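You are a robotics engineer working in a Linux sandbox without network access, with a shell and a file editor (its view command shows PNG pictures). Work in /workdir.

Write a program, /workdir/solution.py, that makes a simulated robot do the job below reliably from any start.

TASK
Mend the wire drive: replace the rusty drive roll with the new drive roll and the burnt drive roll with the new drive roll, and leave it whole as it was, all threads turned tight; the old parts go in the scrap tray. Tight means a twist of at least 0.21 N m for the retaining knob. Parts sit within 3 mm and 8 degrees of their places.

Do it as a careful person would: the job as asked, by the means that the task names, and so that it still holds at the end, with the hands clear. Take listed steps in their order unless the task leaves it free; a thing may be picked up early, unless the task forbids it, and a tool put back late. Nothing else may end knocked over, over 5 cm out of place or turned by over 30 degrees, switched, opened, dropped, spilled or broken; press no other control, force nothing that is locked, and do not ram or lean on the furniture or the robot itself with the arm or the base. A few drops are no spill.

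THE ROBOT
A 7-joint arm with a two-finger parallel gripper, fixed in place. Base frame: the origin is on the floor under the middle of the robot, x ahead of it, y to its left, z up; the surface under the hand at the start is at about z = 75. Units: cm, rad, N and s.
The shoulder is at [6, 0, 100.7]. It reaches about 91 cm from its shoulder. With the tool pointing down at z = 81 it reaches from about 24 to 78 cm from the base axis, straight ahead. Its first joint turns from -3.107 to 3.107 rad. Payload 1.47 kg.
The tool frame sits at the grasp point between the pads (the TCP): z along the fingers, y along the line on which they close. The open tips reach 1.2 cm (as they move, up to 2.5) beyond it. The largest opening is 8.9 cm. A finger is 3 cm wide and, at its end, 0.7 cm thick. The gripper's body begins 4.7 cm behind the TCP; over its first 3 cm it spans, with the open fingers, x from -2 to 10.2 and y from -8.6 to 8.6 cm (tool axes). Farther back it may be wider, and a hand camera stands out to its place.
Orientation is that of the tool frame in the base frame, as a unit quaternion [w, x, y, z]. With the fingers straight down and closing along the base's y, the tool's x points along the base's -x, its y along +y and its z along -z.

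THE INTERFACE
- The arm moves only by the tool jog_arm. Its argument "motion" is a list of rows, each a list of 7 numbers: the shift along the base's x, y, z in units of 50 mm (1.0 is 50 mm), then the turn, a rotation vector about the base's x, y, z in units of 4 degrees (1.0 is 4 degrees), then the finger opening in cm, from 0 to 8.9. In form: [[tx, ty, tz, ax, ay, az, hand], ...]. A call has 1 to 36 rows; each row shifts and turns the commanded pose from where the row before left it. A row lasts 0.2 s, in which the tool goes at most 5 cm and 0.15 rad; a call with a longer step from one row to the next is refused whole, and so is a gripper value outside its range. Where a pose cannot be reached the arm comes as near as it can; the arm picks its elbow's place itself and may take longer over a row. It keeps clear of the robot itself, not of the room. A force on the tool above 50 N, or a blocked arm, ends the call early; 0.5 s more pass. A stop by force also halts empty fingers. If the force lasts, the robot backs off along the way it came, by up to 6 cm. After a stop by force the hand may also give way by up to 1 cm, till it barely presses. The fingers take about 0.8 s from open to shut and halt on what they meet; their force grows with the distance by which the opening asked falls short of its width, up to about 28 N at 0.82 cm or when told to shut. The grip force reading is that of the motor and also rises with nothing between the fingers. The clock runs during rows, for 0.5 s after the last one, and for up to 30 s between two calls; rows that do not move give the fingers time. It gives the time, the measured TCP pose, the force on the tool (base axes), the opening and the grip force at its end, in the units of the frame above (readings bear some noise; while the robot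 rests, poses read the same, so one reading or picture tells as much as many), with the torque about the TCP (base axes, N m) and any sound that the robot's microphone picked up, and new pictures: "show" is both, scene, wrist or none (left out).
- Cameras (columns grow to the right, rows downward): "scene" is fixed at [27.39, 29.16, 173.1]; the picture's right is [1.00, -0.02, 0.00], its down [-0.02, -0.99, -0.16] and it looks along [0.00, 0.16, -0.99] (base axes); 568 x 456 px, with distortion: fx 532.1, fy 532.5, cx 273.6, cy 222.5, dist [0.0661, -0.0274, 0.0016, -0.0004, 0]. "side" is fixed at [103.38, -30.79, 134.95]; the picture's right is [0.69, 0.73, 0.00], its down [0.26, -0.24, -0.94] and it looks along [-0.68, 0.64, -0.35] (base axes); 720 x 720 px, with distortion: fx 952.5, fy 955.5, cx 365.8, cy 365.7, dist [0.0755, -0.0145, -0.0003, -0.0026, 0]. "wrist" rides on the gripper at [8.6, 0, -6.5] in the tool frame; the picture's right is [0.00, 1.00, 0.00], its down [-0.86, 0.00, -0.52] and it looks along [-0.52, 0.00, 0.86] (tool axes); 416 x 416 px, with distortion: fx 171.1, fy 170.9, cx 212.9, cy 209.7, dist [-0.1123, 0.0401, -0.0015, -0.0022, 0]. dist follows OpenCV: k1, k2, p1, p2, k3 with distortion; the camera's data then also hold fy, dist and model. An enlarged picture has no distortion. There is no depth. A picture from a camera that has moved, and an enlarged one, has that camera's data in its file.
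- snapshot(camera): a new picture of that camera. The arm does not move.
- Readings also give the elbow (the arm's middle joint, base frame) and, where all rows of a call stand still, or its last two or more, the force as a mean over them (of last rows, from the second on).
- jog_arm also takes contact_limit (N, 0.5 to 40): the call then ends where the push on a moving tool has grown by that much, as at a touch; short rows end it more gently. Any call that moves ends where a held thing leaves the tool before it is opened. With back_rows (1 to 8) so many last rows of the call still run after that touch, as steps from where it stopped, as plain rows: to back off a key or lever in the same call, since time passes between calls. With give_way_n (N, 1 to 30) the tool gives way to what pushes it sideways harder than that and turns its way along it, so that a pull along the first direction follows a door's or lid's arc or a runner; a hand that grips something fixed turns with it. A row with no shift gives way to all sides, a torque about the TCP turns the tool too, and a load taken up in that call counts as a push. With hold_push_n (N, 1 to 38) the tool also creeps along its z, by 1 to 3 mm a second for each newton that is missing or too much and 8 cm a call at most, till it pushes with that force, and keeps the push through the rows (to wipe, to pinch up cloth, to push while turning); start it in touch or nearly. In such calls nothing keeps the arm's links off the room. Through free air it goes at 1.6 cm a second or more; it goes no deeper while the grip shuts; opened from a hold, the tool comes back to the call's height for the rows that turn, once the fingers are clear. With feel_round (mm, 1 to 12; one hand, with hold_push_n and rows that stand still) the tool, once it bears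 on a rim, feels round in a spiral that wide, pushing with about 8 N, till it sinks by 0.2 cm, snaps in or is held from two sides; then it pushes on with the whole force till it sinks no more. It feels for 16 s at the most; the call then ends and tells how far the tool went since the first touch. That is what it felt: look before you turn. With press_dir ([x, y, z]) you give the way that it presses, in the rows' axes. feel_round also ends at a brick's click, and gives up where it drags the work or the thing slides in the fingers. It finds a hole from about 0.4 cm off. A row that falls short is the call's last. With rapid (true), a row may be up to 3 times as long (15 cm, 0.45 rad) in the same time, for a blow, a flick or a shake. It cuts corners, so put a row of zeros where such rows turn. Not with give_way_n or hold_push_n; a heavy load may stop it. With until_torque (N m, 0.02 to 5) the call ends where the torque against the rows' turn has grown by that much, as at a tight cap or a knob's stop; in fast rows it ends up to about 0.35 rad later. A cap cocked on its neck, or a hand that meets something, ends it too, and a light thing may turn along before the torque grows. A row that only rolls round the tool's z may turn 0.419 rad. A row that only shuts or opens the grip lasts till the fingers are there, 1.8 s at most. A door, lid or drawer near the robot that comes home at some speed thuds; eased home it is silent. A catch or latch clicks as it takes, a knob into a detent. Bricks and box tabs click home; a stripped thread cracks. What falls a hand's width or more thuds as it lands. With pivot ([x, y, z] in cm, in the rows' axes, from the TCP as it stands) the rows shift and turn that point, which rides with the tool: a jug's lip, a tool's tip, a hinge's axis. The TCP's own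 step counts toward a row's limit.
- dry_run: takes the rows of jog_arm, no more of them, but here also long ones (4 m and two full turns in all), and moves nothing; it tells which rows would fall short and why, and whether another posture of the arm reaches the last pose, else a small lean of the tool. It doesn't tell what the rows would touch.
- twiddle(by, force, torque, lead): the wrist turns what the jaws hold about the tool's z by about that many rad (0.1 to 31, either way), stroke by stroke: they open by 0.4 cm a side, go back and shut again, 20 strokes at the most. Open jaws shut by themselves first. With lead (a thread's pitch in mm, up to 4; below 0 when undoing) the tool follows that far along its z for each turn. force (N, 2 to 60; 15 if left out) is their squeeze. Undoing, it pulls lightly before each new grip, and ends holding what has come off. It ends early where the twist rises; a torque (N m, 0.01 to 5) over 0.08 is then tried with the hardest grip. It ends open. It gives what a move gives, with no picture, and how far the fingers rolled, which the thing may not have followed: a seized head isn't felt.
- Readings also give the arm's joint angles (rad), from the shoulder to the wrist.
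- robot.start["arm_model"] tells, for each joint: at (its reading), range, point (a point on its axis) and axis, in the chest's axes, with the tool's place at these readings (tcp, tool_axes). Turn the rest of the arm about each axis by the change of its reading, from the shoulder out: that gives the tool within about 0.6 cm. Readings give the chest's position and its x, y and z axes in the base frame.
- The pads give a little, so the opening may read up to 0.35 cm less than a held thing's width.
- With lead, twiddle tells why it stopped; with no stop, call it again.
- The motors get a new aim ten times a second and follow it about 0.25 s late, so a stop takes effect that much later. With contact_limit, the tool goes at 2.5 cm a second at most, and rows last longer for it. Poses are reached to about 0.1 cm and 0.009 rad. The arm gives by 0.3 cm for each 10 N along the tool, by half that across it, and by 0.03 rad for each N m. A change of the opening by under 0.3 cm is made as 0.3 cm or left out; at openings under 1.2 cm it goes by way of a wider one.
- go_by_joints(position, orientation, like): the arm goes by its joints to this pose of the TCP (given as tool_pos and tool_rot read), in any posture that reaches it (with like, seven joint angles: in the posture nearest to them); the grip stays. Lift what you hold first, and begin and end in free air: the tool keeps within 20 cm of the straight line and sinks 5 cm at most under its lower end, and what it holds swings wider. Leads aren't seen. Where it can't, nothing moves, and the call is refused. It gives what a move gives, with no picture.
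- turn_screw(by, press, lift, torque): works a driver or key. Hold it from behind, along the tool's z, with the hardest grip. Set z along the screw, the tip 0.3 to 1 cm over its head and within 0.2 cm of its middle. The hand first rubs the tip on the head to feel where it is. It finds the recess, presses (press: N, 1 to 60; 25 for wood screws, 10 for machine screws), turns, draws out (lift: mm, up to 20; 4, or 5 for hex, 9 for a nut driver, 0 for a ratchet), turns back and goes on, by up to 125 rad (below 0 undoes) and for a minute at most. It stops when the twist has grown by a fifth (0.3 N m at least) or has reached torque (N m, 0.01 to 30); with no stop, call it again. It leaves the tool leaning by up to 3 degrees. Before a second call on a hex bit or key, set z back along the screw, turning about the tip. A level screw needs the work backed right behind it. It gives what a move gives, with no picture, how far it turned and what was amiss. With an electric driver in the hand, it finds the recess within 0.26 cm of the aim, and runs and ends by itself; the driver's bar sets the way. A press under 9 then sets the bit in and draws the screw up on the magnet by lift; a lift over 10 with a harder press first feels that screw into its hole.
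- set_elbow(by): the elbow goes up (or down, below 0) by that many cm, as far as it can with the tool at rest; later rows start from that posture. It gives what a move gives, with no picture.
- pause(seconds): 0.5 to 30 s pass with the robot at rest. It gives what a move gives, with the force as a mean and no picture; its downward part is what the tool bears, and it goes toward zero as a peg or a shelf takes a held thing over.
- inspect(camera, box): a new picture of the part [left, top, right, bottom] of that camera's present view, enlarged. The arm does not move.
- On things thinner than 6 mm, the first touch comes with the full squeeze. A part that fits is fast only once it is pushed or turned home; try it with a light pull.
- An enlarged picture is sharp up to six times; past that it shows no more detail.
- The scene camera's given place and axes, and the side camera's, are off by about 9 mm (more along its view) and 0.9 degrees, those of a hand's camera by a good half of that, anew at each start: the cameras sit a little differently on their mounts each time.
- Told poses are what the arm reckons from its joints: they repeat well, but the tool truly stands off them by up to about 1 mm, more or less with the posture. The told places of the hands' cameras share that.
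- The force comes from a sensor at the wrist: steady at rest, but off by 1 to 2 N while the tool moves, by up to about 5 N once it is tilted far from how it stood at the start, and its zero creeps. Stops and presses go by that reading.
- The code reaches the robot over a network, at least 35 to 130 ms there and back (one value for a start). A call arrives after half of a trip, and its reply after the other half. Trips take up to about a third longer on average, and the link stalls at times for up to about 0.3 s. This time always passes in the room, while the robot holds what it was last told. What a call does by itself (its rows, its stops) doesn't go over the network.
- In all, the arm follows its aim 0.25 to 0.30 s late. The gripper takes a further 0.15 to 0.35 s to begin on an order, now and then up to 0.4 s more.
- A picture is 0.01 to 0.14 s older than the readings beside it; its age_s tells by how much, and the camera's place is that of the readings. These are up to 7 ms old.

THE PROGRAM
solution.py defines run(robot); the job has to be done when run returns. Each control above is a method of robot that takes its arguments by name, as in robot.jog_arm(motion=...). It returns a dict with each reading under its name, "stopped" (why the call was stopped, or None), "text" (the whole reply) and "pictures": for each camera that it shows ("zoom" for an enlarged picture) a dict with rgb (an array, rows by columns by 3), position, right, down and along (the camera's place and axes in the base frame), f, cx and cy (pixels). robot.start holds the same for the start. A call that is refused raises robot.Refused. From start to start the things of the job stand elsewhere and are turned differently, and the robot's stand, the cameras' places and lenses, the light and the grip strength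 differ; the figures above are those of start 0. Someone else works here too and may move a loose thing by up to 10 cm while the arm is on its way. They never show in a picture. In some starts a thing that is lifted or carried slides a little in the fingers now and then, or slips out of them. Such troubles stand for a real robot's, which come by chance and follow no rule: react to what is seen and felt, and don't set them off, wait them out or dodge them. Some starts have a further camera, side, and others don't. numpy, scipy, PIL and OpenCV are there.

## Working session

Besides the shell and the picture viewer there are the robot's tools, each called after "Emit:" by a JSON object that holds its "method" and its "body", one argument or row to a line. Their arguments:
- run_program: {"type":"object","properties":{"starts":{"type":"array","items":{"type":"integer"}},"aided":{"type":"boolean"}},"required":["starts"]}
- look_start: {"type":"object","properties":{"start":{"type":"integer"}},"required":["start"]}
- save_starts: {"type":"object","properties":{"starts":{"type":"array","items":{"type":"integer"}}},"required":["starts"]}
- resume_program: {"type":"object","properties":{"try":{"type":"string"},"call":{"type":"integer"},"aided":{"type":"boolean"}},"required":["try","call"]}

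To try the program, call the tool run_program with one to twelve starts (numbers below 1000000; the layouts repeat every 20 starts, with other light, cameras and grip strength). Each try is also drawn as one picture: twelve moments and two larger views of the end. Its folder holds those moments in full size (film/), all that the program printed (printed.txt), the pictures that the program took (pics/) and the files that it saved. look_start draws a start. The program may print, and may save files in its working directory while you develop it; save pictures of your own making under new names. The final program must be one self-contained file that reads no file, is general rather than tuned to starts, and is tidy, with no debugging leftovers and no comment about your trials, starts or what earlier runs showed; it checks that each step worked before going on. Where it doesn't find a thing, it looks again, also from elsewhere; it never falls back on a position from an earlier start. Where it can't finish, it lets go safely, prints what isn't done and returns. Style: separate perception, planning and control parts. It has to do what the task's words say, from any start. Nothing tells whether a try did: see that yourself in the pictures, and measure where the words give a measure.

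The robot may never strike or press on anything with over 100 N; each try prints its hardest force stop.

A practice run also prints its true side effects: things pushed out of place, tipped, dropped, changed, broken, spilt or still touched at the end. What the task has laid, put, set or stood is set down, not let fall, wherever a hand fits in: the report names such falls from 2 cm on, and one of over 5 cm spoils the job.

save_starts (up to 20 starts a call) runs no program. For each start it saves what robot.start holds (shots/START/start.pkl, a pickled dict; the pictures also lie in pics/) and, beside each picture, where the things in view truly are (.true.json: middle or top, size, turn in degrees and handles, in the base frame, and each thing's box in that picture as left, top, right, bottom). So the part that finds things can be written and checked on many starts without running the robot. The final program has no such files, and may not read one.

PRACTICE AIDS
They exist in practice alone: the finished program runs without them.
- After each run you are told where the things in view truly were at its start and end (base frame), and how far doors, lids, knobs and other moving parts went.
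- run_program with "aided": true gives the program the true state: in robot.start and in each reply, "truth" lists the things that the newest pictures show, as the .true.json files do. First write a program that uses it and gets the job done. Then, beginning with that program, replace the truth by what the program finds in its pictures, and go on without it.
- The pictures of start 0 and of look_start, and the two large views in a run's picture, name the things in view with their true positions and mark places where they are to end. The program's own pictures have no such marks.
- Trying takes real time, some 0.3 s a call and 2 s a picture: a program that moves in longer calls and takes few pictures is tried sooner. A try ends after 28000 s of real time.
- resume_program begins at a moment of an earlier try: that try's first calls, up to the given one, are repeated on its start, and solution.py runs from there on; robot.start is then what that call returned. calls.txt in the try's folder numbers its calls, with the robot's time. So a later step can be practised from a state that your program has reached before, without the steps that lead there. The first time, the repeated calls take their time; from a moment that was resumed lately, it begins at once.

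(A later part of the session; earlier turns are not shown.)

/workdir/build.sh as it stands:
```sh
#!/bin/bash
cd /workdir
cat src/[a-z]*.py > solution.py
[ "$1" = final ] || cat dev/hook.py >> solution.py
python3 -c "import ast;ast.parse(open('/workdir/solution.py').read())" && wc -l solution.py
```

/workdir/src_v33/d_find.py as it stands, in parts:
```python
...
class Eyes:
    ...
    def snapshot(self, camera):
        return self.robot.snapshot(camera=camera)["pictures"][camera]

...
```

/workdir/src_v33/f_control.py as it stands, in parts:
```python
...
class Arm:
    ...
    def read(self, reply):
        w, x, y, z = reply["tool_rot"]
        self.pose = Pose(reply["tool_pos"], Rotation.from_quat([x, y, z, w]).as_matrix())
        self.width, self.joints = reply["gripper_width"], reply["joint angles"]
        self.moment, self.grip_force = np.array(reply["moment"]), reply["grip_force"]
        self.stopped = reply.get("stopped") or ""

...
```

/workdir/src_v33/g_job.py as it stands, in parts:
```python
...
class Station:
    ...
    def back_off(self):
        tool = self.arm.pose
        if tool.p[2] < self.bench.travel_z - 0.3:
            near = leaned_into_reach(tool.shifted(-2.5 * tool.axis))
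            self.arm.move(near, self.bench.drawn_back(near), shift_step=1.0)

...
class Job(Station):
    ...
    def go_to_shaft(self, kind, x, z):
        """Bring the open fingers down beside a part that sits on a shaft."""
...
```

Emit:
{"method": "resume_program", "body": {
  "try": "034_start114",
  "call": 272,
  "aided": true
}}

```text
start 114: the program ran to its end; ended at 1233 s after 425 calls; force stops 0; side effects: none; picture: runs/037_start114/film.png
truly, at the start (base frame, cm): new drive roll middle [17.3, 52.0, 75.7], turned -84.0 degrees; new drive roll middle [14.4, 65.0, 75.7], turned -129.0 degrees; retaining knob middle [27.3, 52.3, 83.6], turned 0.0 degrees; retaining knob middle [35.7, 52.3, 83.6], turned 0.0 degrees; rusty drive roll middle [27.3, 52.3, 81.5], turned 0.0 degrees; burnt drive roll middle [35.7, 52.3, 81.5], turned 0.0 degrees; scrap tray top [49.1, 56.0, 75.4], turned 0.0 degrees; tube cover middle [7.5, 64.0, 80.1], turned 0.0 degrees; hose tail middle [4.3, 58.0, 77.5], turned 0.0 degrees; flow tube middle [1.0, 64.8, 79.2], turned 0.0 degrees; red float middle [8.3, 53.5, 75.9], turned 0.0 degrees; red valve knob middle [5.2, 48.0, 75.9], turned 0.0 degrees; flow meter block middle [-10.0, 53.0, 78.3], turned 0.0 degrees; pressure gauge middle [-10.0, 64.5, 77.5], turned 0.0 degrees; flow meter leaflet middle [-10.0, 79.2, 87.3], turned 0.0 degrees; sintered filter middle [-16.2, 62.0, 75.9], turned 0.0 degrees
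truly, at the end (base frame, cm): new drive roll middle [27.3, 52.3, 81.5], turned -120.0 degrees; new drive roll middle [14.4, 65.0, 75.7], turned -129.0 degrees; retaining knob middle [27.3, 52.3, 83.6], turned 174.0 degrees; retaining knob middle [35.7, 52.3, 83.6], turned 0.0 degrees; rusty drive roll middle [48.8, 59.0, 76.1], turned -70.0 degrees; burnt drive roll middle [35.7, 52.3, 81.5], turned 0.0 degrees; scrap tray top [49.1, 56.0, 75.4], turned 0.0 degrees; wire drive middle [31.5, 56.5, 79.8], turned 0.0 degrees; red float middle [8.3, 53.5, 75.9], turned 0.0 degrees; tube cover middle [7.5, 64.0, 80.1], turned 0.0 degrees; scrap tray middle [49.1, 56.0, 76.2], turned 0.0 degrees; red valve knob middle [5.2, 48.0, 75.9], turned 0.0 degrees; hose tail middle [4.3, 58.0, 77.5], turned 0.0 degrees; wire drive leaflet middle [33.5, 79.2, 87.3], turned 0.0 degrees; flow tube middle [1.0, 64.8, 79.2], turned 0.0 degrees; flow meter block middle [-10.0, 53.0, 78.3], turned 0.0 degrees
.10 w 2.96 g 17.7 first 0.03 Mz 0.034 sd 0.008 Fz [0.1, -0.22, 0.33] [(175.0, 83.6)]
5 yaw -132.10 w 2.96 g 18.5 first 0.02 Mz 0.036 sd 0.005 Fz [0.08, -0.21, 0.45] [(175.0, 83.6)]
6 yaw -132.10 w 2.96 g 17.9 first 0.03 Mz 0.032 sd 0.006 Fz [0.09, -0.25, 0.56] [(175.0, 83.6)]
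7 yaw -132.10 w 2.96 g 18.0 first 0.03 Mz 0.033 sd 0.005 Fz [0.14, -0.29, 0.53] [(175.0, 83.6)]
8 yaw -132.10 w 2.96 g 18.2 first 0.04 Mz 0.031 sd 0.010 Fz [0.12, -0.12, 0.53] [(175.0, 83.6)]
9 yaw -132.10 w 2.96 g 18.3 first 0.03 Mz 0.032 sd 0.007 Fz [0.14, -0.14, 0.43] [(175.0, 83.6)]
10 yaw -132.10 w 2.96 g 18.0 first 0.03 Mz 0.028 sd 0.009 Fz [-0.04, -0.33, 0.42] [(174.0, 83.6)]
11 yaw -132.10 w 2.96 g 18.0 first 0.03 Mz 0.034 sd 0.006 Fz [0.07, -0.25, 0.57] [(174.0, 83.6)]
12 yaw -132.10 w 2.96 g 18.2 first 0.02 Mz 0.029 sd 0.005 Fz [0.18, -0.19, 0.57] [(174.0, 83.6)]
13 yaw -132.10 w 2.96 g 18.1 first 0.03 Mz 0.030 sd 0.004 Fz [0.18, -0.34, 0.55] [(174.0, 83.6)]
14 yaw -132.10 w 2.96 g 18.2 first 0.03 Mz 0.028 sd 0.006 Fz [0.29, -0.43, 0.74] [(174.0, 83.6)]
15 yaw -132.10 w 2.96 g 18.1 first 0.03 Mz 0.026 sd 0.005 Fz [0.24, -0.5, 0.71] [(174.0, 83.6)]
16 yaw -132.10 w 2.96 g 18.4 first 0.02 Mz 0.027 sd 0.007 Fz [0.19, -0.47, 0.61] [(174.0, 83.6)]
17 yaw -132.10 w 2.96 g 17.7 first 0.02 Mz 0.023 sd 0.006 Fz [0.12, -0.41, 0.52] [(174.0, 83.6)]
18 yaw -132.10 w 2.96 g 17.8 first 0.02 Mz 0.023 sd 0.006 Fz [0.13, -0.37, 0.6] [(174.0, 83.6)]
19 yaw -132.10 w 2.96 g 18.3 first 0.03 Mz 0.027 sd 0.007 Fz [0.1, -0.26, 0.6] [(174.0, 83.6)]
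20 yaw -132.10 w 2.96 g 17.8 first 0.01 Mz 0.023 sd 0.008 Fz [0.1, -0.19, 0.65] [(174.0, 83.6)]
21 yaw -132.10 w 2.96 g 17.9 first 0.01 Mz 0.024 sd 0.005 Fz [0.04, -0.2, 0.74] [(174.0, 83.6)]
22 yaw -132.10 w 2.96 g 17.8 first 0.01 Mz 0.025 sd 0.008 Fz [0.04, -0.09, 0.75] [(174.0, 83.6)]
23 yaw -132.10 w 2.96 g 18.1 first 0.01 Mz 0.022 sd 0.006 Fz [0.03, -0.12, 0.79] [(174.0, 83.6)]
24 yaw -132.10 w 2.96 g 17.8 first 0.02 Mz 0.026 sd 0.006 Fz [0.06, -0.07, 0.75] [(174.0, 83.6)]
25 yaw -132.10 w 2.96 g 18.3 first 0.03 Mz 0.020 sd 0.006 Fz [0.27, -0.02, 0.75] [(174.0, 83.6)]
26 yaw -132.10 w 2.96 g 17.7 first 0.03 Mz 0.021 sd 0.008 Fz [0.17, -0.12, 0.77] [(174.0, 83.6)]
27 yaw -132.10 w 2.96 g 18.3 first 0.02 Mz 0.022 sd 0.008 Fz [0.15, -0.13, 0.67] [(174.0, 83.6)]
28 yaw -132.10 w 2.96 g 17.8 first 0.01 Mz 0.022 sd 0.007 Fz [0.12, -0.16, 0.61] [(174.0, 83.6)]
29 yaw -132.10 w 2.96 g 17.6 first 0.02 Mz 0.019 sd 0.008 Fz [0.17, -0.26, 0.74] [(174.0, 83.6)]
```

```bash
cd /workdir && head -14 runs/037_start114/printed.txt | cut -c1-200; cat > solution.py <<'EOF'
import numpy as np
from scipy.spatial.transform import Rotation
def yaw(r):
    w,x,y,z=r["tool_rot"]; R=Rotation.from_quat([x,y,z,w]).as_matrix(); return np.degrees(np.arctan2(R[1,0],R[0,0]))
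def kn(robot):
    s=robot.snapshot(camera='wrist')
    return [(t['yaw'],t['centre'][2]) for t in s['truth'] if 'retaining' in t['name']][:1]
def run(robot):
    k=kn(robot); print('start',k)
    r=robot.jog_arm(motion=[[0,0,0,0,0,1.5,4.4]]*30)
    r=robot.jog_arm(motion=[[0,0,0,0,0,0,2.6]]*3)
    left=(k[0][0]-15)%360
    print('left',left)
    if left>60:
        n=int((left-60)/4)
        while n>0:
            m=min(n,30); n-=m
            r=robot.jog_arm(motion=[[0,0,-0.125*4/360/5,0,0,-1,2.6]]*m)
    for i in range(30):
        ms=[robot.pause(seconds=0.5) for _ in range(12)]
        m=[x['moment'][2] for x in ms]
        print(i,'yaw %.2f'%yaw(ms[-1]),'w',ms[-1]['gripper_width'],'first %.2f Mz %.3f sd %.3f'%(r['moment'][2],np.mean(m),np.std(m)),'Fz',ms[-1]['mean force'][2],kn(robot))
        r=robot.jog_arm(motion=[[0,0,0,0,0,-0.75,2.6]])
    robot.jog_arm(motion=[[0,0,0,0,0,0,4.4]]*3)
EOF
```

```text
.17, 0.33]
moment: [-0.01, -0.04, 0.01]
gripper_width: 4.4
grip_force: 0.1
joint angles: [1.166, 0.433, 0.017, 1.794, 0.0, 0.918, 2.756]
elbow: [12.6, 15.71, 125.13]
chest position: [-0.0, -0.0, 100.69]
chest axes: [[1.0, 0.0, 0.0], [0.0, 1.0, 0.0], [0.0, 0.0, 1.0]]
fingers rolled: 15.708
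strokes: 6
start [(-143.0, 83.7)]
left 202.0
0 yaw -131.74 w 2.96 g 17.9 first 0.00 Mz 0.017 sd 0.007 Fz [0.12, -0.14, 0.27] [(175.0, 83.6)]
1 yaw -131.74 w 2.96 g 18.1 first 0.02 Mz 0.028 sd 0.006 Fz [0.08, -0.11, 0.16] [(175.0, 83.6)]
```

Emit:
{"method": "resume_program", "body": {
  "try": "034_start114",
  "call": 272,
  "aided": true
}}

```text
start 114: the program ran to its end; ended at 1247 s after 426 calls; force stops 0; side effects: none; picture: runs/038_start114/film.png
truly, at the start (base frame, cm): new drive roll middle [17.3, 52.0, 75.7], turned -84.0 degrees; new drive roll middle [14.4, 65.0, 75.7], turned -129.0 degrees; retaining knob middle [27.3, 52.3, 83.6], turned 0.0 degrees; retaining knob middle [35.7, 52.3, 83.6], turned 0.0 degrees; rusty drive roll middle [27.3, 52.3, 81.5], turned 0.0 degrees; burnt drive roll middle [35.7, 52.3, 81.5], turned 0.0 degrees; scrap tray top [49.1, 56.0, 75.4], turned 0.0 degrees; tube cover middle [7.5, 64.0, 80.1], turned 0.0 degrees; hose tail middle [4.3, 58.0, 77.5], turned 0.0 degrees; flow tube middle [1.0, 64.8, 79.2], turned 0.0 degrees; red float middle [8.3, 53.5, 75.9], turned 0.0 degrees; red valve knob middle [5.2, 48.0, 75.9], turned 0.0 degrees; flow meter block middle [-10.0, 53.0, 78.3], turned 0.0 degrees; pressure gauge middle [-10.0, 64.5, 77.5], turned 0.0 degrees; flow meter leaflet middle [-10.0, 79.2, 87.3], turned 0.0 degrees; sintered filter middle [-16.2, 62.0, 75.9], turned 0.0 degrees
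truly, at the end (base frame, cm): new drive roll middle [27.3, 52.3, 81.5], turned -120.0 degrees; new drive roll middle [14.4, 65.0, 75.7], turned -129.0 degrees; retaining knob middle [27.3, 52.3, 83.6], turned 20.0 degrees; retaining knob middle [35.7, 52.3, 83.6], turned 0.0 degrees; rusty drive roll middle [48.8, 59.0, 76.1], turned -70.0 degrees; burnt drive roll middle [35.7, 52.3, 81.5], turned 0.0 degrees; scrap tray top [49.1, 56.0, 75.4], turned 0.0 degrees; wire drive middle [31.5, 56.5, 79.8], turned 0.0 degrees; red float middle [8.3, 53.5, 75.9], turned 0.0 degrees; tube cover middle [7.5, 64.0, 80.1], turned 0.0 degrees; scrap tray middle [49.1, 56.0, 76.2], turned 0.0 degrees; red valve knob middle [5.2, 48.0, 75.9], turned 0.0 degrees; hose tail middle [4.3, 58.0, 77.5], turned 0.0 degrees; wire drive leaflet middle [33.5, 79.2, 87.3], turned 0.0 degrees; flow tube middle [1.0, 64.8, 79.2], turned 0.0 degrees; flow meter block middle [-10.0, 53.0, 78.3], turned 0.0 degrees
start [(-143.0, 83.7)]
left 202.0
0 yaw -49.90 w 2.96 first 0.03 Mz 0.017 sd 0.006 Fz 0.27 [(77.0, 83.6)]
1 yaw -52.82 w 2.96 first 0.03 Mz 0.032 sd 0.006 Fz 0.76 [(74.0, 83.6)]
2 yaw -55.79 w 2.96 first 0.03 Mz 0.020 sd 0.006 Fz 0.27 [(71.0, 83.6)]
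3 yaw -58.67 w 2.96 first 0.02 Mz 0.016 sd 0.006 Fz 0.27 [(68.0, 83.6)]
4 yaw -62.01 w 2.96 first 0.01 Mz 0.002 sd 0.007 Fz 0.33 [(65.0, 83.6)]
5 yaw -64.84 w 2.96 first 0.03 Mz 0.022 sd 0.004 Fz 0.57 [(62.0, 83.6)]
6 yaw -67.82 w 2.96 first 0.02 Mz 0.006 sd 0.005 Fz 0.73 [(59.0, 83.6)]
7 yaw -70.88 w 2.96 first 0.03 Mz 0.031 sd 0.003 Fz 0.42 [(56.0, 83.6)]
8 yaw -73.99 w 2.96 first 0.03 Mz 0.028 sd 0.004 Fz 1.23 [(52.0, 83.6)]
9 yaw -76.93 w 2.96 first 0.05 Mz 0.032 sd 0.006 Fz 0.31 [(49.0, 83.6)]
10 yaw -79.77 w 2.96 first 0.06 Mz 0.033 sd 0.006 Fz 0.77 [(47.0, 83.6)]
11 yaw -82.78 w 2.96 first 0.05 Mz 0.033 sd 0.005 Fz 0.8 [(44.0, 83.6)]
12 yaw -85.86 w 2.96 first 0.09 Mz 0.037 sd 0.008 Fz 0.56 [(40.0, 83.6)]
13 yaw -88.86 w 2.96 first 0.13 Mz 0.031 sd 0.012 Fz 0.54 [(37.0, 83.6)]
14 yaw -91.94 w 2.96 first 0.16 Mz 0.037 sd 0.024 Fz 0.71 [(34.0, 83.6)]
15 yaw -94.94 w 2.96 first 0.22 Mz 0.058 sd 0.039 Fz 0.55 [(31.0, 83.6)]
16 yaw -97.54 w 2.96 first 0.29 Mz 0.067 sd 0.047 Fz 1.03 [(29.0, 83.6)]
17 yaw -100.71 w 2.96 first 0.11 Mz 0.090 sd 0.085 Fz 0.57 [(26.0, 83.6)]
18 yaw -103.81 w 2.96 first 0.37 Mz 0.098 sd 0.111 Fz 0.78 [(23.0, 83.6)]
19 yaw -106.83 w 2.96 first 0.43 Mz 0.091 sd 0.065 Fz 0.48 [(22.0, 83.6)]
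20 yaw -109.79 w 2.96 first 0.37 Mz 0.088 sd 0.061 Fz 0.75 [(22.0, 83.6)]
21 yaw -112.84 w 3.01 first 0.31 Mz 0.056 sd 0.109 Fz 0.72 [(22.0, 83.6)]
22 yaw -115.83 w 3.01 first 0.33 Mz 0.050 sd 0.096 Fz 0.95 [(21.0, 83.6)]
23 yaw -118.98 w 2.96 first 0.25 Mz 0.002 sd 0.072 Fz 0.77 [(21.0, 83.6)]
24 yaw -122.10 w 2.96 first 0.26 Mz -0.013 sd 0.075 Fz 0.73 [(21.0, 83.6)]
25 yaw -124.97 w 2.91 first 0.31 Mz 0.047 sd 0.065 Fz 1.07 [(21.0, 83.6)]
26 yaw -127.89 w 2.96 first 0.36 Mz 0.057 sd 0.069 Fz 0.68 [(21.0, 83.6)]
27 yaw -130.82 w 2.96 first 0.43 Mz 0.130 sd 0.101 Fz 0.72 [(20.0, 83.6)]
28 yaw -131.84 w 2.96 first 0.36 Mz 0.124 sd 0.089 Fz -0.82 [(20.0, 83.6)]
29 yaw -131.84 w 2.96 first 0.17 Mz 0.023 sd 0.105 Fz -0.78 [(20.0, 83.6)]
```

```bash
cd /workdir && ./build.sh final && cat >> solution.py <<'EOF'


def run(robot):
    job = Job(robot)
    job.run()
    for x in list(job.bench.mounted):
        job.go_to_shaft(KNOB, x, ROLL.height)
        here = job.arm.pose.p
        def kn():
            s = robot.snapshot(camera='wrist')
            c = [t for t in s['truth'] if 'retaining' in t['name']]
            return min(c, key=lambda t: np.linalg.norm(np.array(t['centre'][:2]) - here[:2]))['yaw']
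        y0 = kn()
        r = robot.jog_arm(motion=[[0, 0, 0, 0, 0, 0, 0.0]] * 3)
        g = r['grip_force']
        out = []
        for i in range(12):
            r = robot.jog_arm(motion=[[0, 0, 0, 0, 0, 1.0, 0.0]])
            out.append('%d:%.2f' % ((kn() - y0 + 180) % 360 - 180, -r['moment'][2]))
        print('UNDO', 'grip', g, 'yaw', y0, ' '.join(out))
        job.arm.read(robot.jog_arm(motion=[[0, 0, 0, 0, 0, 0, 4.0]] * 3))
        job.arm.aim, job.arm.opening = job.arm.pose, 4.0
        job.back_off()
EOF
```

```text
2046 solution.py
```

Emit:
{"method": "run_program", "body": {
  "starts": [122,125,127,129,131,133],
  "aided": true
}}

```text
start 122: the program ran to its end; ended at 1325 s after 411 calls; force stops 0; side effects: none; picture: runs/039_start122/film.png
truly, at the start (base frame, cm): new drive roll middle [2.0, 50.5, 75.7], turned -132.0 degrees; new drive roll middle [6.7, 64.8, 75.7], turned -130.0 degrees; retaining knob middle [17.3, 57.3, 83.6], turned 0.0 degrees; retaining knob middle [25.7, 57.3, 83.6], turned 0.0 degrees; rusty drive roll middle [17.3, 57.3, 81.5], turned 0.0 degrees; burnt drive roll middle [25.7, 57.3, 81.5], turned 0.0 degrees; scrap tray top [39.1, 61.0, 75.4], turned 0.0 degrees; bracket top middle [54.2, 49.5, 76.3], turned 90.0 degrees; scrap tray middle [39.1, 61.0, 76.2], turned 0.0 degrees; bracket foot middle [63.2, 53.5, 76.3], turned 90.0 degrees; wire drive middle [21.5, 61.5, 79.8], turned 0.0 degrees; bracket web middle [54.2, 64.0, 78.1], turned 90.0 degrees
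truly, at the end (base frame, cm): new drive roll middle [25.7, 57.3, 81.5], turned -120.0 degrees; new drive roll middle [17.3, 57.3, 81.5], turned 121.0 degrees; retaining knob middle [17.3, 57.3, 83.6], turned 77.0 degrees; retaining knob middle [25.7, 57.3, 83.6], turned 57.0 degrees; rusty drive roll middle [38.8, 63.8, 76.1], turned 70.0 degrees; burnt drive roll middle [39.2, 58.2, 76.1], turned 90.0 degrees; scrap tray top [39.1, 61.0, 75.4], turned 0.0 degrees; wire drive middle [21.5, 61.5, 79.8], turned 0.0 degrees; scrap tray middle [39.1, 61.0, 76.2], turned 0.0 degrees; wire drive leaflet middle [23.5, 84.2, 87.3], turned 0.0 degrees; red float middle [-1.7, 58.5, 75.9], turned 0.0 degrees; bracket web middle [54.2, 64.0, 78.1], turned 90.0 degrees; tube cover middle [-2.5, 69.0, 80.1], turned 0.0 degrees; bracket top middle [54.2, 49.5, 76.3], turned 90.0 degrees; red valve knob middle [-4.8, 53.0, 75.9], turned 0.0 degrees; hose tail middle [-5.7, 63.0, 77.5], turned 0.0 degrees
the new drive roll needs a new grip; trying again
UNDO grip 27.5 yaw 29.0 3:0.28 7:0.29 11:0.20 15:0.10 19:0.10 23:0.08 27:0.05 31:0.02 35:0.03 40:0.02 44:0.01 47:0.01
UNDO grip 28.1 yaw 16.0 0:0.45 1:0.58 4:0.35 9:0.22 12:0.17 17:0.11 21:0.12 25:0.08 29:0.06 33:0.04 37:0.02 41:0.02

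start 125: the program ran to its end; ended at 1319 s after 415 calls; force stops 0; side effects: none; picture: runs/039_start125/film.png
truly, at the start (base frame, cm): new drive roll middle [16.0, 49.9, 75.7], turned 120.0 degrees; new drive roll middle [11.2, 62.8, 75.7], turned -21.0 degrees; retaining knob middle [27.3, 57.3, 83.6], turned 0.0 degrees; retaining knob middle [35.7, 57.3, 83.6], turned 0.0 degrees; rusty drive roll middle [27.3, 57.3, 81.5], turned 0.0 degrees; burnt drive roll middle [35.7, 57.3, 81.5], turned 0.0 degrees; scrap tray top [49.1, 61.0, 75.4], turned 0.0 degrees; wire drive middle [31.5, 61.5, 79.8], turned 0.0 degrees
truly, at the end (base frame, cm): new drive roll middle [35.7, 57.3, 81.5], turned -120.0 degrees; new drive roll middle [27.3, 57.3, 81.5], turned 0.0 degrees; retaining knob middle [27.3, 57.3, 83.6], turned 64.0 degrees; retaining knob middle [35.7, 57.3, 83.6], turned 75.0 degrees; rusty drive roll middle [49.0, 64.0, 76.1], turned -80.0 degrees; burnt drive roll middle [49.0, 58.3, 76.1], turned -59.0 degrees; scrap tray top [49.1, 61.0, 75.4], turned 0.0 degrees; wire drive middle [31.5, 61.5, 79.8], turned 0.0 degrees; scrap tray middle [49.1, 61.0, 76.2], turned 0.0 degrees; wire drive leaflet middle [33.5, 84.2, 87.3], turned 0.0 degrees; red float middle [8.3, 58.5, 75.9], turned 0.0 degrees; bracket web middle [64.2, 64.0, 78.1], turned 90.0 degrees; tube cover middle [7.5, 69.0, 80.1], turned 0.0 degrees; bracket top middle [64.2, 49.5, 76.3], turned 90.0 degrees; red valve knob middle [5.2, 53.0, 75.9], turned 0.0 degrees; hose tail middle [4.3, 63.0, 77.5], turned 0.0 degrees
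the new drive roll slipped out of the fingers; trying again
UNDO grip 28.0 yaw 16.0 4:0.31 8:0.21 12:0.15 16:0.12 20:0.10 24:0.08 28:0.06 32:0.03 36:0.04 40:0.04 44:0.05 48:0.04
UNDO grip 28.2 yaw 27.0 4:0.29 8:0.18 12:0.16 16:0.10 20:0.10 24:0.08 28:0.05 32:0.05 36:0.05 40:0.05 44:0.06 48:0.05

start 127: the program crashed; ended at 1087 s after 296 calls; force stops 0; side effects: none; picture: runs/039_start127/film.png
truly, at the start (base frame, cm): new drive roll middle [14.5, 37.0, 75.3], turned -66.0 degrees; new drive roll middle [17.5, 54.9, 75.7], turned 91.0 degrees; retaining knob middle [27.3, 47.3, 83.6], turned 0.0 degrees; retaining knob middle [35.7, 47.3, 83.6], turned 0.0 degrees; rusty drive roll middle [27.3, 47.3, 81.5], turned 0.0 degrees; burnt drive roll middle [35.7, 47.3, 81.5], turned 0.0 degrees; scrap tray top [49.1, 51.0, 75.4], turned 0.0 degrees; wire drive middle [31.5, 51.5, 79.8], turned 0.0 degrees; tube cover middle [7.5, 59.0, 80.1], turned 0.0 degrees; red float middle [8.3, 48.5, 75.9], turned 0.0 degrees; red valve knob middle [5.2, 43.0, 75.9], turned 0.0 degrees; scrap tray middle [49.1, 51.0, 76.2], turned 0.0 degrees; hose tail middle [4.3, 53.0, 77.5], turned 0.0 degrees; wire drive leaflet middle [33.5, 74.2, 87.3], turned 0.0 degrees; flow tube middle [1.0, 59.8, 79.2], turned 0.0 degrees
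truly, at the end (base frame, cm): new drive roll middle [14.5, 37.0, 75.3], turned -66.0 degrees; new drive roll middle [27.3, 47.3, 81.5], turned 60.0 degrees; retaining knob middle [27.3, 47.3, 83.6], turned 28.0 degrees; retaining knob middle [31.6, 52.6, 82.1], turned 21.0 degrees; rusty drive roll middle [49.0, 54.0, 76.1], turned 60.0 degrees; burnt drive roll middle [49.0, 48.1, 76.1], turned -60.0 degrees; scrap tray top [49.1, 51.0, 75.4], turned 0.0 degrees; scrap tray middle [49.1, 51.0, 76.2], turned 0.0 degrees; wire drive middle [31.5, 51.5, 79.8], turned 0.0 degrees; bracket top middle [64.2, 39.5, 76.3], turned 90.0 degrees; bracket web middle [64.2, 54.0, 78.1], turned 90.0 degrees; bracket foot middle [73.2, 43.5, 76.3], turned 90.0 degrees; bracket rib middle [73.2, 58.5, 78.1], turned 0.0 degrees; wire drive leaflet middle [33.5, 74.2, 87.3], turned 0.0 degrees; red float middle [8.3, 48.5, 75.9], turned 0.0 degrees
the scrap tray was not found; trying again
the scrap tray was not found; trying again
Traceback (most recent call last):
  File "solution.py", line 2051, in run
    job.run()
    ~~~~~~~^^
  File "solution.py", line 1855, in run
    self.replace_roll(old, x)
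    ~~~~~~~~~~~~~~~~~^^^^^^^^
  File "solution.py", line 1866, in replace_roll
    self.persist(self.scrap_roll, old, x)
    ~~~~~~~~~~~~^^^^^^^^^^^^^^^^^^^^^^^^^
  File "solution.py", line 1828, in persist
    return step(*arguments)
  File "solution.py", line 1979, in scrap_roll
    if self.is_scrapped(old):
       ~~~~~~~~~~~~~~~~^^^^^
  File "solution.py", line 1971, in is_scrapped
    self.look_at_tray()
    ~~~~~~~~~~~~~~~~~^^
  File "solution.py", line 1615, in look_at_tray
    raise NotFound("the scrap tray was not found")
<run_path>.NotFound: the scrap tray was not found

start 129: the program ran to its end; ended at 1325 s after 393 calls; force stops 0; side effects: none; picture: runs/039_start129/film.png
truly, at the start (base frame, cm): new drive roll middle [15.7, 45.1, 75.7], turned 5.0 degrees; new drive roll middle [14.4, 55.9, 75.7], turned 90.0 degrees; retaining knob middle [27.3, 52.3, 83.6], turned 0.0 degrees; retaining knob middle [35.7, 52.3, 83.6], turned 0.0 degrees; rusty drive roll middle [27.3, 52.3, 81.5], turned 0.0 degrees; burnt drive roll middle [35.7, 52.3, 81.5], turned 0.0 degrees; scrap tray top [49.1, 56.0, 75.4], turned 0.0 degrees; wire drive middle [31.5, 56.5, 79.8], turned 0.0 degrees; scrap tray middle [49.1, 56.0, 76.2], turned 0.0 degrees; red valve knob middle [5.2, 48.0, 75.9], turned 0.0 degrees; red float middle [8.3, 53.5, 75.9], turned 0.0 degrees
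truly, at the end (base frame, cm): new drive roll middle [35.7, 52.3, 81.5], turned 60.0 degrees; new drive roll middle [27.3, 52.3, 81.5], turned 120.0 degrees; retaining knob middle [27.3, 52.3, 83.6], turned 57.0 degrees; retaining knob middle [35.7, 52.3, 83.6], turned 77.0 degrees; rusty drive roll middle [49.1, 59.0, 76.1], turned 70.0 degrees; burnt drive roll middle [48.9, 53.2, 76.1], turned -60.0 degrees; scrap tray top [49.1, 56.0, 75.4], turned 0.0 degrees; wire drive middle [31.5, 56.5, 79.8], turned 0.0 degrees; scrap tray middle [49.1, 56.0, 76.2], turned 0.0 degrees; wire drive leaflet middle [33.5, 79.2, 87.3], turned 0.0 degrees; red float middle [8.3, 53.5, 75.9], turned 0.0 degrees; bracket web middle [64.2, 59.0, 78.1], turned 90.0 degrees; tube cover middle [7.5, 64.0, 80.1], turned 0.0 degrees; bracket top middle [64.2, 44.5, 76.3], turned 90.0 degrees; red valve knob middle [5.2, 48.0, 75.9], turned 0.0 degrees; hose tail middle [4.3, 58.0, 77.5], turned 0.0 degrees
UNDO grip 28.0 yaw 20.0 1:0.35 1:0.43 1:0.58 5:0.45 9:0.28 12:0.18 17:0.16 21:0.12 25:0.09 29:0.08 33:0.05 37:0.03
UNDO grip 28.5 yaw 29.0 3:0.25 7:0.18 11:0.13 15:0.11 19:0.07 23:0.04 27:0.03 31:0.03 35:0.02 39:0.02 43:0.03 48:0.02

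start 131: the program ran to its end; ended at 1334 s after 412 calls; force stops 0; side effects: none; picture: runs/039_start131/film.png
truly, at the start (base frame, cm): new drive roll middle [4.3, 63.1, 75.7], turned 58.0 degrees; new drive roll middle [12.5, 60.7, 75.7], turned 10.0 degrees; retaining knob middle [22.3, 57.3, 83.6], turned 0.0 degrees; retaining knob middle [30.7, 57.3, 83.6], turned 0.0 degrees; rusty drive roll middle [22.3, 57.3, 81.5], turned 0.0 degrees; burnt drive roll middle [30.7, 57.3, 81.5], turned 0.0 degrees; scrap tray top [44.1, 61.0, 75.4], turned 0.0 degrees
truly, at the end (base frame, cm): new drive roll middle [22.3, 57.3, 81.5], turned -180.0 degrees; new drive roll middle [30.7, 57.3, 81.5], turned 120.0 degrees; retaining knob middle [22.3, 57.3, 83.6], turned 35.0 degrees; retaining knob middle [30.7, 57.3, 83.6], turned 33.0 degrees; rusty drive roll middle [43.9, 63.9, 76.1], turned -70.0 degrees; burnt drive roll middle [43.9, 58.1, 76.1], turned -60.0 degrees; scrap tray top [44.1, 61.0, 75.4], turned 0.0 degrees; wire drive middle [26.5, 61.5, 79.8], turned 0.0 degrees; scrap tray middle [44.1, 61.0, 76.2], turned 0.0 degrees; wire drive leaflet middle [28.5, 84.2, 87.3], turned 0.0 degrees; red float middle [3.3, 58.5, 75.9], turned 0.0 degrees; bracket web middle [59.2, 64.0, 78.1], turned 90.0 degrees; tube cover middle [2.5, 69.0, 80.1], turned 0.0 degrees; bracket top middle [59.2, 49.5, 76.3], turned 90.0 degrees; red valve knob middle [0.2, 53.0, 75.9], turned 0.0 degrees; hose tail middle [-0.7, 63.0, 77.5], turned 0.0 degrees
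the new drive roll needs a new grip; trying again
UNDO grip 27.9 yaw -13.0 4:0.27 7:0.21 11:0.16 15:0.09 20:0.06 24:0.05 28:0.01 32:-0.02 36:-0.00 40:-0.00 44:-0.01 48:-0.01
UNDO grip 27.4 yaw -15.0 4:0.27 8:0.19 12:0.10 16:0.10 20:0.04 24:0.04 28:-0.00 32:-0.01 36:-0.00 40:0.01 44:-0.01 48:0.01

start 133: the program ran to its end; ended at 1281 s after 384 calls; force stops 0; side effects: none; picture: runs/039_start133/film.png
truly, at the start (base frame, cm): new drive roll middle [5.0, 47.7, 75.4], turned 82.0 degrees; new drive roll middle [11.1, 66.2, 75.7], turned 30.0 degrees; retaining knob middle [22.3, 57.3, 83.6], turned 0.0 degrees; retaining knob middle [30.7, 57.3, 83.6], turned 0.0 degrees; rusty drive roll middle [22.3, 57.3, 81.5], turned 0.0 degrees; burnt drive roll middle [30.7, 57.3, 81.5], turned 0.0 degrees; scrap tray top [44.1, 61.0, 75.4], turned 0.0 degrees; bracket top middle [59.2, 49.5, 76.3], turned 90.0 degrees
truly, at the end (base frame, cm): new drive roll middle [22.3, 57.3, 81.5], turned 60.0 degrees; new drive roll middle [30.7, 57.3, 81.5], turned 0.0 degrees; retaining knob middle [22.3, 57.3, 83.6], turned 10.0 degrees; retaining knob middle [30.7, 57.3, 83.6], turned 32.0 degrees; rusty drive roll middle [43.8, 63.9, 76.1], turned -70.0 degrees; burnt drive roll middle [43.9, 58.1, 76.1], turned -60.0 degrees; scrap tray top [44.1, 61.0, 75.4], turned 0.0 degrees; wire drive middle [26.5, 61.5, 79.8], turned 0.0 degrees; scrap tray middle [44.1, 61.0, 76.2], turned 0.0 degrees; wire drive leaflet middle [28.5, 84.2, 87.3], turned 0.0 degrees; red float middle [3.3, 58.5, 75.9], turned 0.0 degrees; bracket web middle [59.2, 64.0, 78.1], turned 90.0 degrees; tube cover middle [2.5, 69.0, 80.1], turned 0.0 degrees; bracket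 top middle [59.2, 49.5, 76.3], turned 90.0 degrees; red valve knob middle [0.2, 53.0, 75.9], turned 0.0 degrees; hose tail middle [-0.7, 63.0, 77.5], turned 0.0 degrees
UNDO grip 28.0 yaw -28.0 0:0.38 0:0.57 1:0.47 5:0.48 10:0.23 14:0.07 17:0.16 22:0.13 26:0.08 30:0.06 33:0.03 38:0.01
UNDO grip 27.9 yaw -16.0 4:0.26 8:0.14 12:0.13 16:0.08 20:0.06 24:0.04 28:0.02 32:-0.01 36:0.01 40:0.02 44:0.02 48:0.03
```

View /workdir/runs/039_start127/film.png

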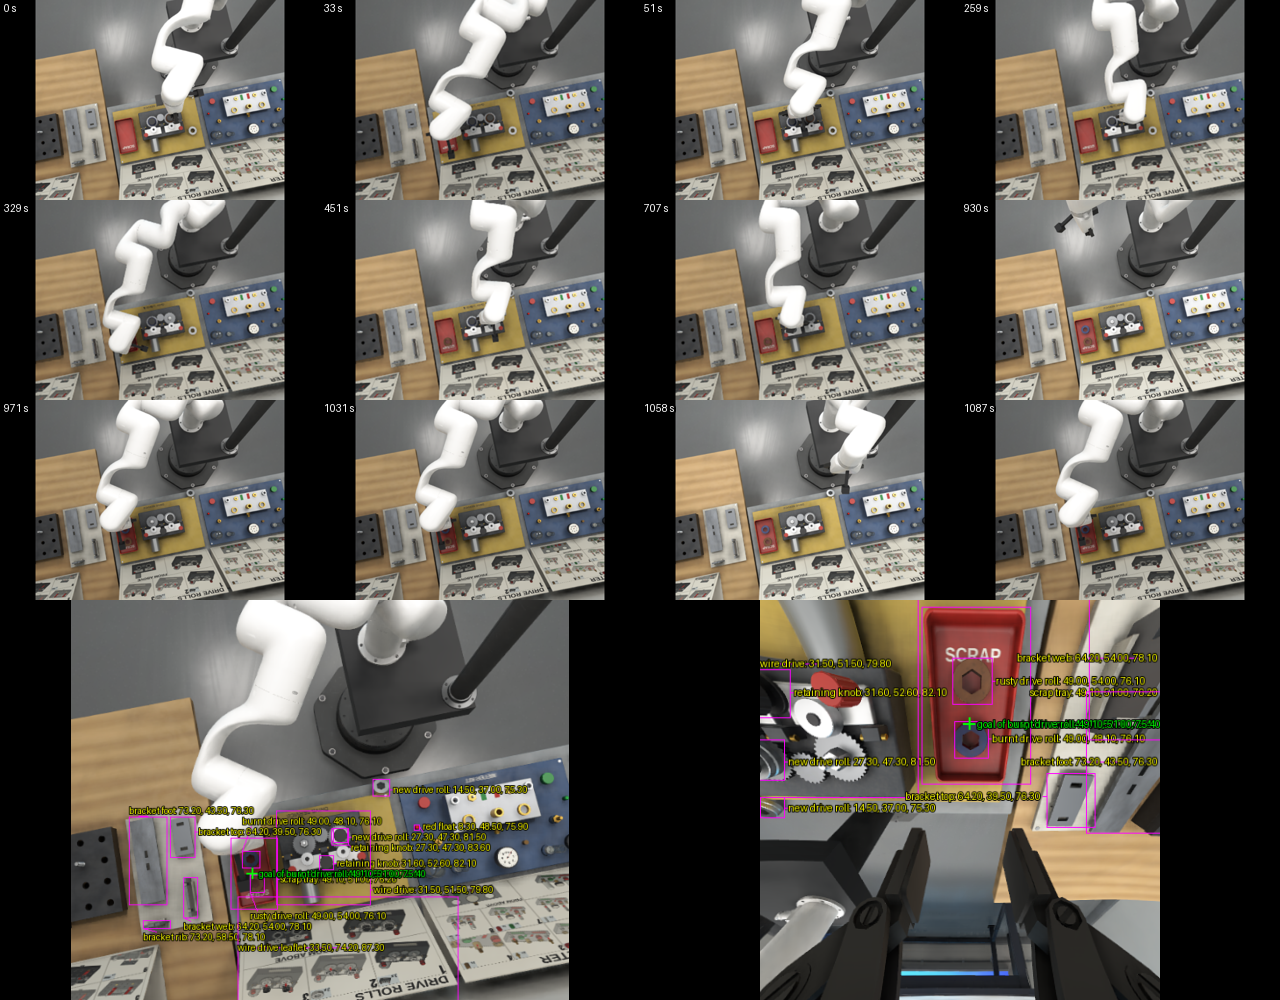

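```bash
cd /workdir && ./build.sh final && tail -75 runs/039_start127/calls.txt | tr '\n' ';'; echo; ls runs/039_start127/pics | tail -60 | tr '\n' ' '; grep -n "def spot_tray" -A60 src/d_find.py; cat dev/lib.py
```

```text
2046 solution.py
222 914.9 s jog_arm;223 915.0 s snapshot;224 917.0 s jog_arm;225 920.8 s jog_arm;226 920.9 s snapshot;227 925.1 s jog_arm;228 925.2 s snapshot;229 929.9 s jog_arm;230 929.9 s snapshot;231 934.8 s jog_arm;232 934.9 s snapshot;233 939.5 s jog_arm;234 939.6 s snapshot;235 944.5 s jog_arm;236 944.5 s snapshot;237 950.4 s jog_arm;238 950.5 s snapshot;239 956.5 s jog_arm;240 956.6 s snapshot;241 962.7 s jog_arm;242 962.8 s snapshot;243 969.1 s jog_arm;244 969.2 s snapshot;245 971.0 s jog_arm;246 971.1 s snapshot;247 971.4 s snapshot;248 973.5 s jog_arm;249 973.6 s snapshot;250 975.9 s jog_arm;251 979.8 s jog_arm;252 979.9 s snapshot;253 984.2 s jog_arm;254 984.3 s snapshot;255 988.9 s jog_arm;256 988.9 s snapshot;257 993.8 s jog_arm;258 993.9 s snapshot;259 998.5 s jog_arm;260 998.6 s snapshot;261 1003.6 s jog_arm;262 1003.7 s snapshot;263 1009.7 s jog_arm;264 1009.8 s snapshot;265 1015.9 s jog_arm;266 1016.0 s snapshot;267 1022.0 s jog_arm;268 1022.1 s snapshot;269 1028.3 s jog_arm;270 1028.5 s snapshot;271 1030.3 s jog_arm;272 1030.4 s snapshot;273 1030.7 s snapshot;274 1032.7 s jog_arm;275 1032.8 s snapshot;276 1034.9 s jog_arm;277 1038.7 s jog_arm;278 1038.7 s snapshot;279 1043.1 s jog_arm;280 1043.2 s snapshot;281 1047.8 s jog_arm;282 1047.9 s snapshot;283 1052.8 s jog_arm;284 1052.9 s snapshot;285 1057.6 s jog_arm;286 1057.7 s snapshot;287 1062.7 s jog_arm;288 1062.7 s snapshot;289 1068.7 s jog_arm;290 1068.7 s snapshot;291 1074.7 s jog_arm;292 1074.8 s snapshot;293 1080.8 s jog_arm;294 1080.9 s snapshot;295 1087.2 s jog_arm;296 1087.3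 s snapshot;
268_scene.json 268_scene.png 270_wrist.json 270_wrist.png 272_scene.json 272_scene.png 274_wrist.json 274_wrist.png 276_wrist.json 276_wrist.png 277_scene.json 277_scene.png 279_wrist.json 279_wrist.png 282_scene.json 282_scene.png 284_wrist.json 284_wrist.png 286_scene.json 286_scene.png 288_wrist.json 288_wrist.png 290_scene.json 290_scene.png 292_wrist.json 292_wrist.png 294_scene.json 294_scene.png 296_wrist.json 296_wrist.png 298_scene.json 298_scene.png 300_wrist.json 300_wrist.png 302_wrist.json 302_wrist.png 303_scene.json 303_scene.png 305_wrist.json 305_wrist.png 308_scene.json 308_scene.png 310_wrist.json 310_wrist.png 312_scene.json 312_scene.png 314_wrist.json 314_wrist.png 316_scene.json 316_scene.png 318_wrist.json 318_wrist.png 320_scene.json 320_scene.png 322_wrist.json 322_wrist.png 324_scene.json 324_scene.png 326_wrist.json 326_wrist.png 265:def spot_tray(view, floor_z):
266-    """The score and pose of what looks most like the red tray; its long side is along y."""
267-    plan = Plan(view, *ground_of(view, floor_z + TRAY_RIM), scale=4)
268-
269-    def picture(x, y):
270-        return 1.0 * ((np.abs(x) < TRAY_SIZE[0] / 2) & (np.abs(y) < TRAY_SIZE[1] / 2))
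271-
272-    ranges = [(-half - 1.5, half + 1.6) for half in TRAY_SIZE / 2]
273-    values = redness(plan.rgb) + np.random.default_rng(0).normal(0, 0.02, plan.seen.shape)
274-    score, pose = plan.best_match(values, picture, *ranges, np.arange(0, 180, 2) * DEG)
275-    return score, pose.shifted(-TRAY_RIM * UP)
276-
277-
278-class Sweep:
279-    """A view without distortion, made ready to be compared with others plane by plane."""
280-
281-    BLIND = 500.0
282-
283-    def __init__(self, view):
284-        (fx, fy), (cx, cy) = view.lens.f, view.lens.centre
285-        self.eye, self.size = view.camera.p, tuple(int(n) for n in view.lens.size)
286-        self.rays = view.camera.R @ np.linalg.inv([[fx, 0, cx], [0, fy, cy], [0, 0, 1]])
287-        self.detail = (view.smooth - cv2.GaussianBlur(view.smooth, (0, 0), 4)) / view.smooth.mean()
288-        self.detail *= 200
289-        columns, rows = np.meshgrid(*(np.arange(4, n, 8) for n in self.size))
290-        far = self.eye + 25 * unit(self.through(columns.ravel(), rows.ravel()))
291-        blind = ndimage.binary_dilation(~view.sees(far).reshape(rows.shape), iterations=2)
292-        self.blind = cv2.resize(blind.astype(np.uint8), self.size) > 0
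293-
294-    def through(self, columns, rows):
295-        """The rays through pixels."""
296-        return np.c_[columns, rows, np.ones(len(rows))] @ self.rays.T
297-
298-    def mismatch(self, other, z):
299-        """How unlike each pixel is to the other view, if what it shows lies at height z."""
300-        onto = np.outer(self.eye - other.eye, self.rays[2]) / (z - self.eye[2]) + self.rays
301-        image = np.where(other.blind[..., None], np.float32(self.BLIND), other.detail)
302-        warped = cv2.warpPerspective(image, np.linalg.inv(other.rays) @ onto, self.size,
303-                                     flags=cv2.INTER_LINEAR | cv2.WARP_INVERSE_MAP,
304-                                     borderValue=(self.BLIND,) * 3)
305-        return cv2.blur(np.abs(warped - self.detail).sum(-1), (7, 7))
306-
307-
308-def raised_points(views, floor_z, highest):
309-    """Points on the edges of whatever stands on the floor.
310-
311-    The first view is the middle one; the others follow in pairs, taken from opposite sides of it.
312-    """
313-    first, *others = (Sweep(view) for view in views)
314-    height = first.eye[2]
315-    levels = height - 1 / np.linspace(1 / height, 1 / (height - highest), 96)
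316-    costs = np.array([sum(np.minimum(first.mismatch(a, z), first.mismatch(b, z))
317-                          for a, b in zip(others[::2], others[1::2])) / 2 for z in levels])
318-    best, least = costs.argmin(0), costs.min(0)
319-    energy = cv2.blur(np.abs(first.detail).sum(-1), (7, 7))
320-    slope = np.hypot(*np.gradient(first.detail, axis=(0, 1))).sum(-1)
321-    on_edge = (slope > 3) & (slope > 0.8 * ndimage.maximum_filter(slope, 5)) & ~first.blind
322-    sure = (least < 0.65 * energy) & (least < 0.7 * costs[levels < floor_z + 0.3].min(0))
323-    rows, columns = np.nonzero(on_edge & sure & (best < len(levels) - 1)
324-                               & (levels[best] > floor_z + 0.6))
325-    rays = first.through(columns, rows)
import sys,pickle,glob,json,time
for f in ['a_geometry','b_models','c_fit','d_find']: exec(compile(open(f'/workdir/src/{f}.py').read(),f'/workdir/src/{f}.py','exec'))
def truth(s):
    seen={}
    for f in sorted(glob.glob(f'/workdir/shots/{s}/pics/*.true.json')):
        for t in json.load(open(f))['things']: seen[(t['name'],tuple(t.get('centre',t.get('top'))))]=t
    return list(seen.values())
def draw(view,shape,pose,im=None,col=(0,255,0),k=1):
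    if im is None: im=cv2.resize(np.clip(view.rgb,0,255).astype(np.uint8)[:,:,::-1],None,fx=k,fy=k,interpolation=cv2.INTER_CUBIC).copy()
    for u in Edges(view,shape,pose).pixels: cv2.circle(im,tuple(int(a) for a in np.round(((u+.5)*k-.5)*8)),6,col,-1,cv2.LINE_AA,3)
    return im
def sheet(ims,cols,name='/workdir/pics/t.png',size=416):
    ims=[cv2.resize(i,(size,size),interpolation=cv2.INTER_AREA) for i in ims]; ims+=[np.zeros_like(ims[0])]*(-len(ims)%cols)
    cv2.imwrite(name,np.vstack([np.hstack(ims[i:i+cols]) for i in range(0,len(ims),cols)]))
for f in ['e_plan','f_control','g_job']: exec(compile(open(f'/workdir/src/{f}.py').read(),f'/workdir/src/{f}.py','exec'))
def loadv(run,n):
    d=pickle.load(open(glob.glob(f'/workdir/runs/{run}/v{n:03d}.pkl')[0],'rb')); pic=dict(d['pic']); pic['rgb']=cv2.imdecode(pic['rgb'],1)
    solids=gripper_solids(d['w'])
    if d['held'] and d['past']:
        k=ROLL if 'roll' in d['held'][0] else KNOB; solids.append(Cylinder(d['held'][1],k.radius+.3,(-5,d['held'][1][2]+.3)))
    v=View(pic,Pose(*d['mount']),(Pose(*d['tool']),solids)); v.d=d; v.drive=d['drive'] and Pose(*d['drive']); return v
def img(v,k=1): return cv2.resize(np.clip(v.rgb,0,255).astype(np.uint8)[:,:,::-1],None,fx=k,fy=k,interpolation=cv2.INTER_CUBIC).copy()
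def dots(v,pts,im,k=1,lo=74,hi=87):
    for p,u in zip(pts,v.project(pts)):
        c=cv2.applyColorMap(np.uint8([[np.clip((p[2]-lo)/(hi-lo),0,1)*255]]),cv2.COLORMAP_JET)[0,0]
        cv2.circle(im,tuple(int(a) for a in (u+.5)*k),1,tuple(int(a) for a in c),-1)
    return im
def topview(pts,c,half=14,px=30,lo=74,hi=87):
    im=np.zeros((2*half*px,2*half*px,3),np.uint8)+30
    for p in pts[np.argsort(pts[:,2])]:
        col=cv2.applyColorMap(np.uint8([[np.clip((p[2]-lo)/(hi-lo),0,1)*255]]),cv2.COLORMAP_JET)[0,0]
        cv2.circle(im,(int((p[0]-c[0]+half)*px),int((c[1]+half-p[1])*px)),3,tuple(int(a) for a in col),-1)
    cv2.circle(im,(half*px,half*px),2*px,(255,255,255),1)
    return im
```

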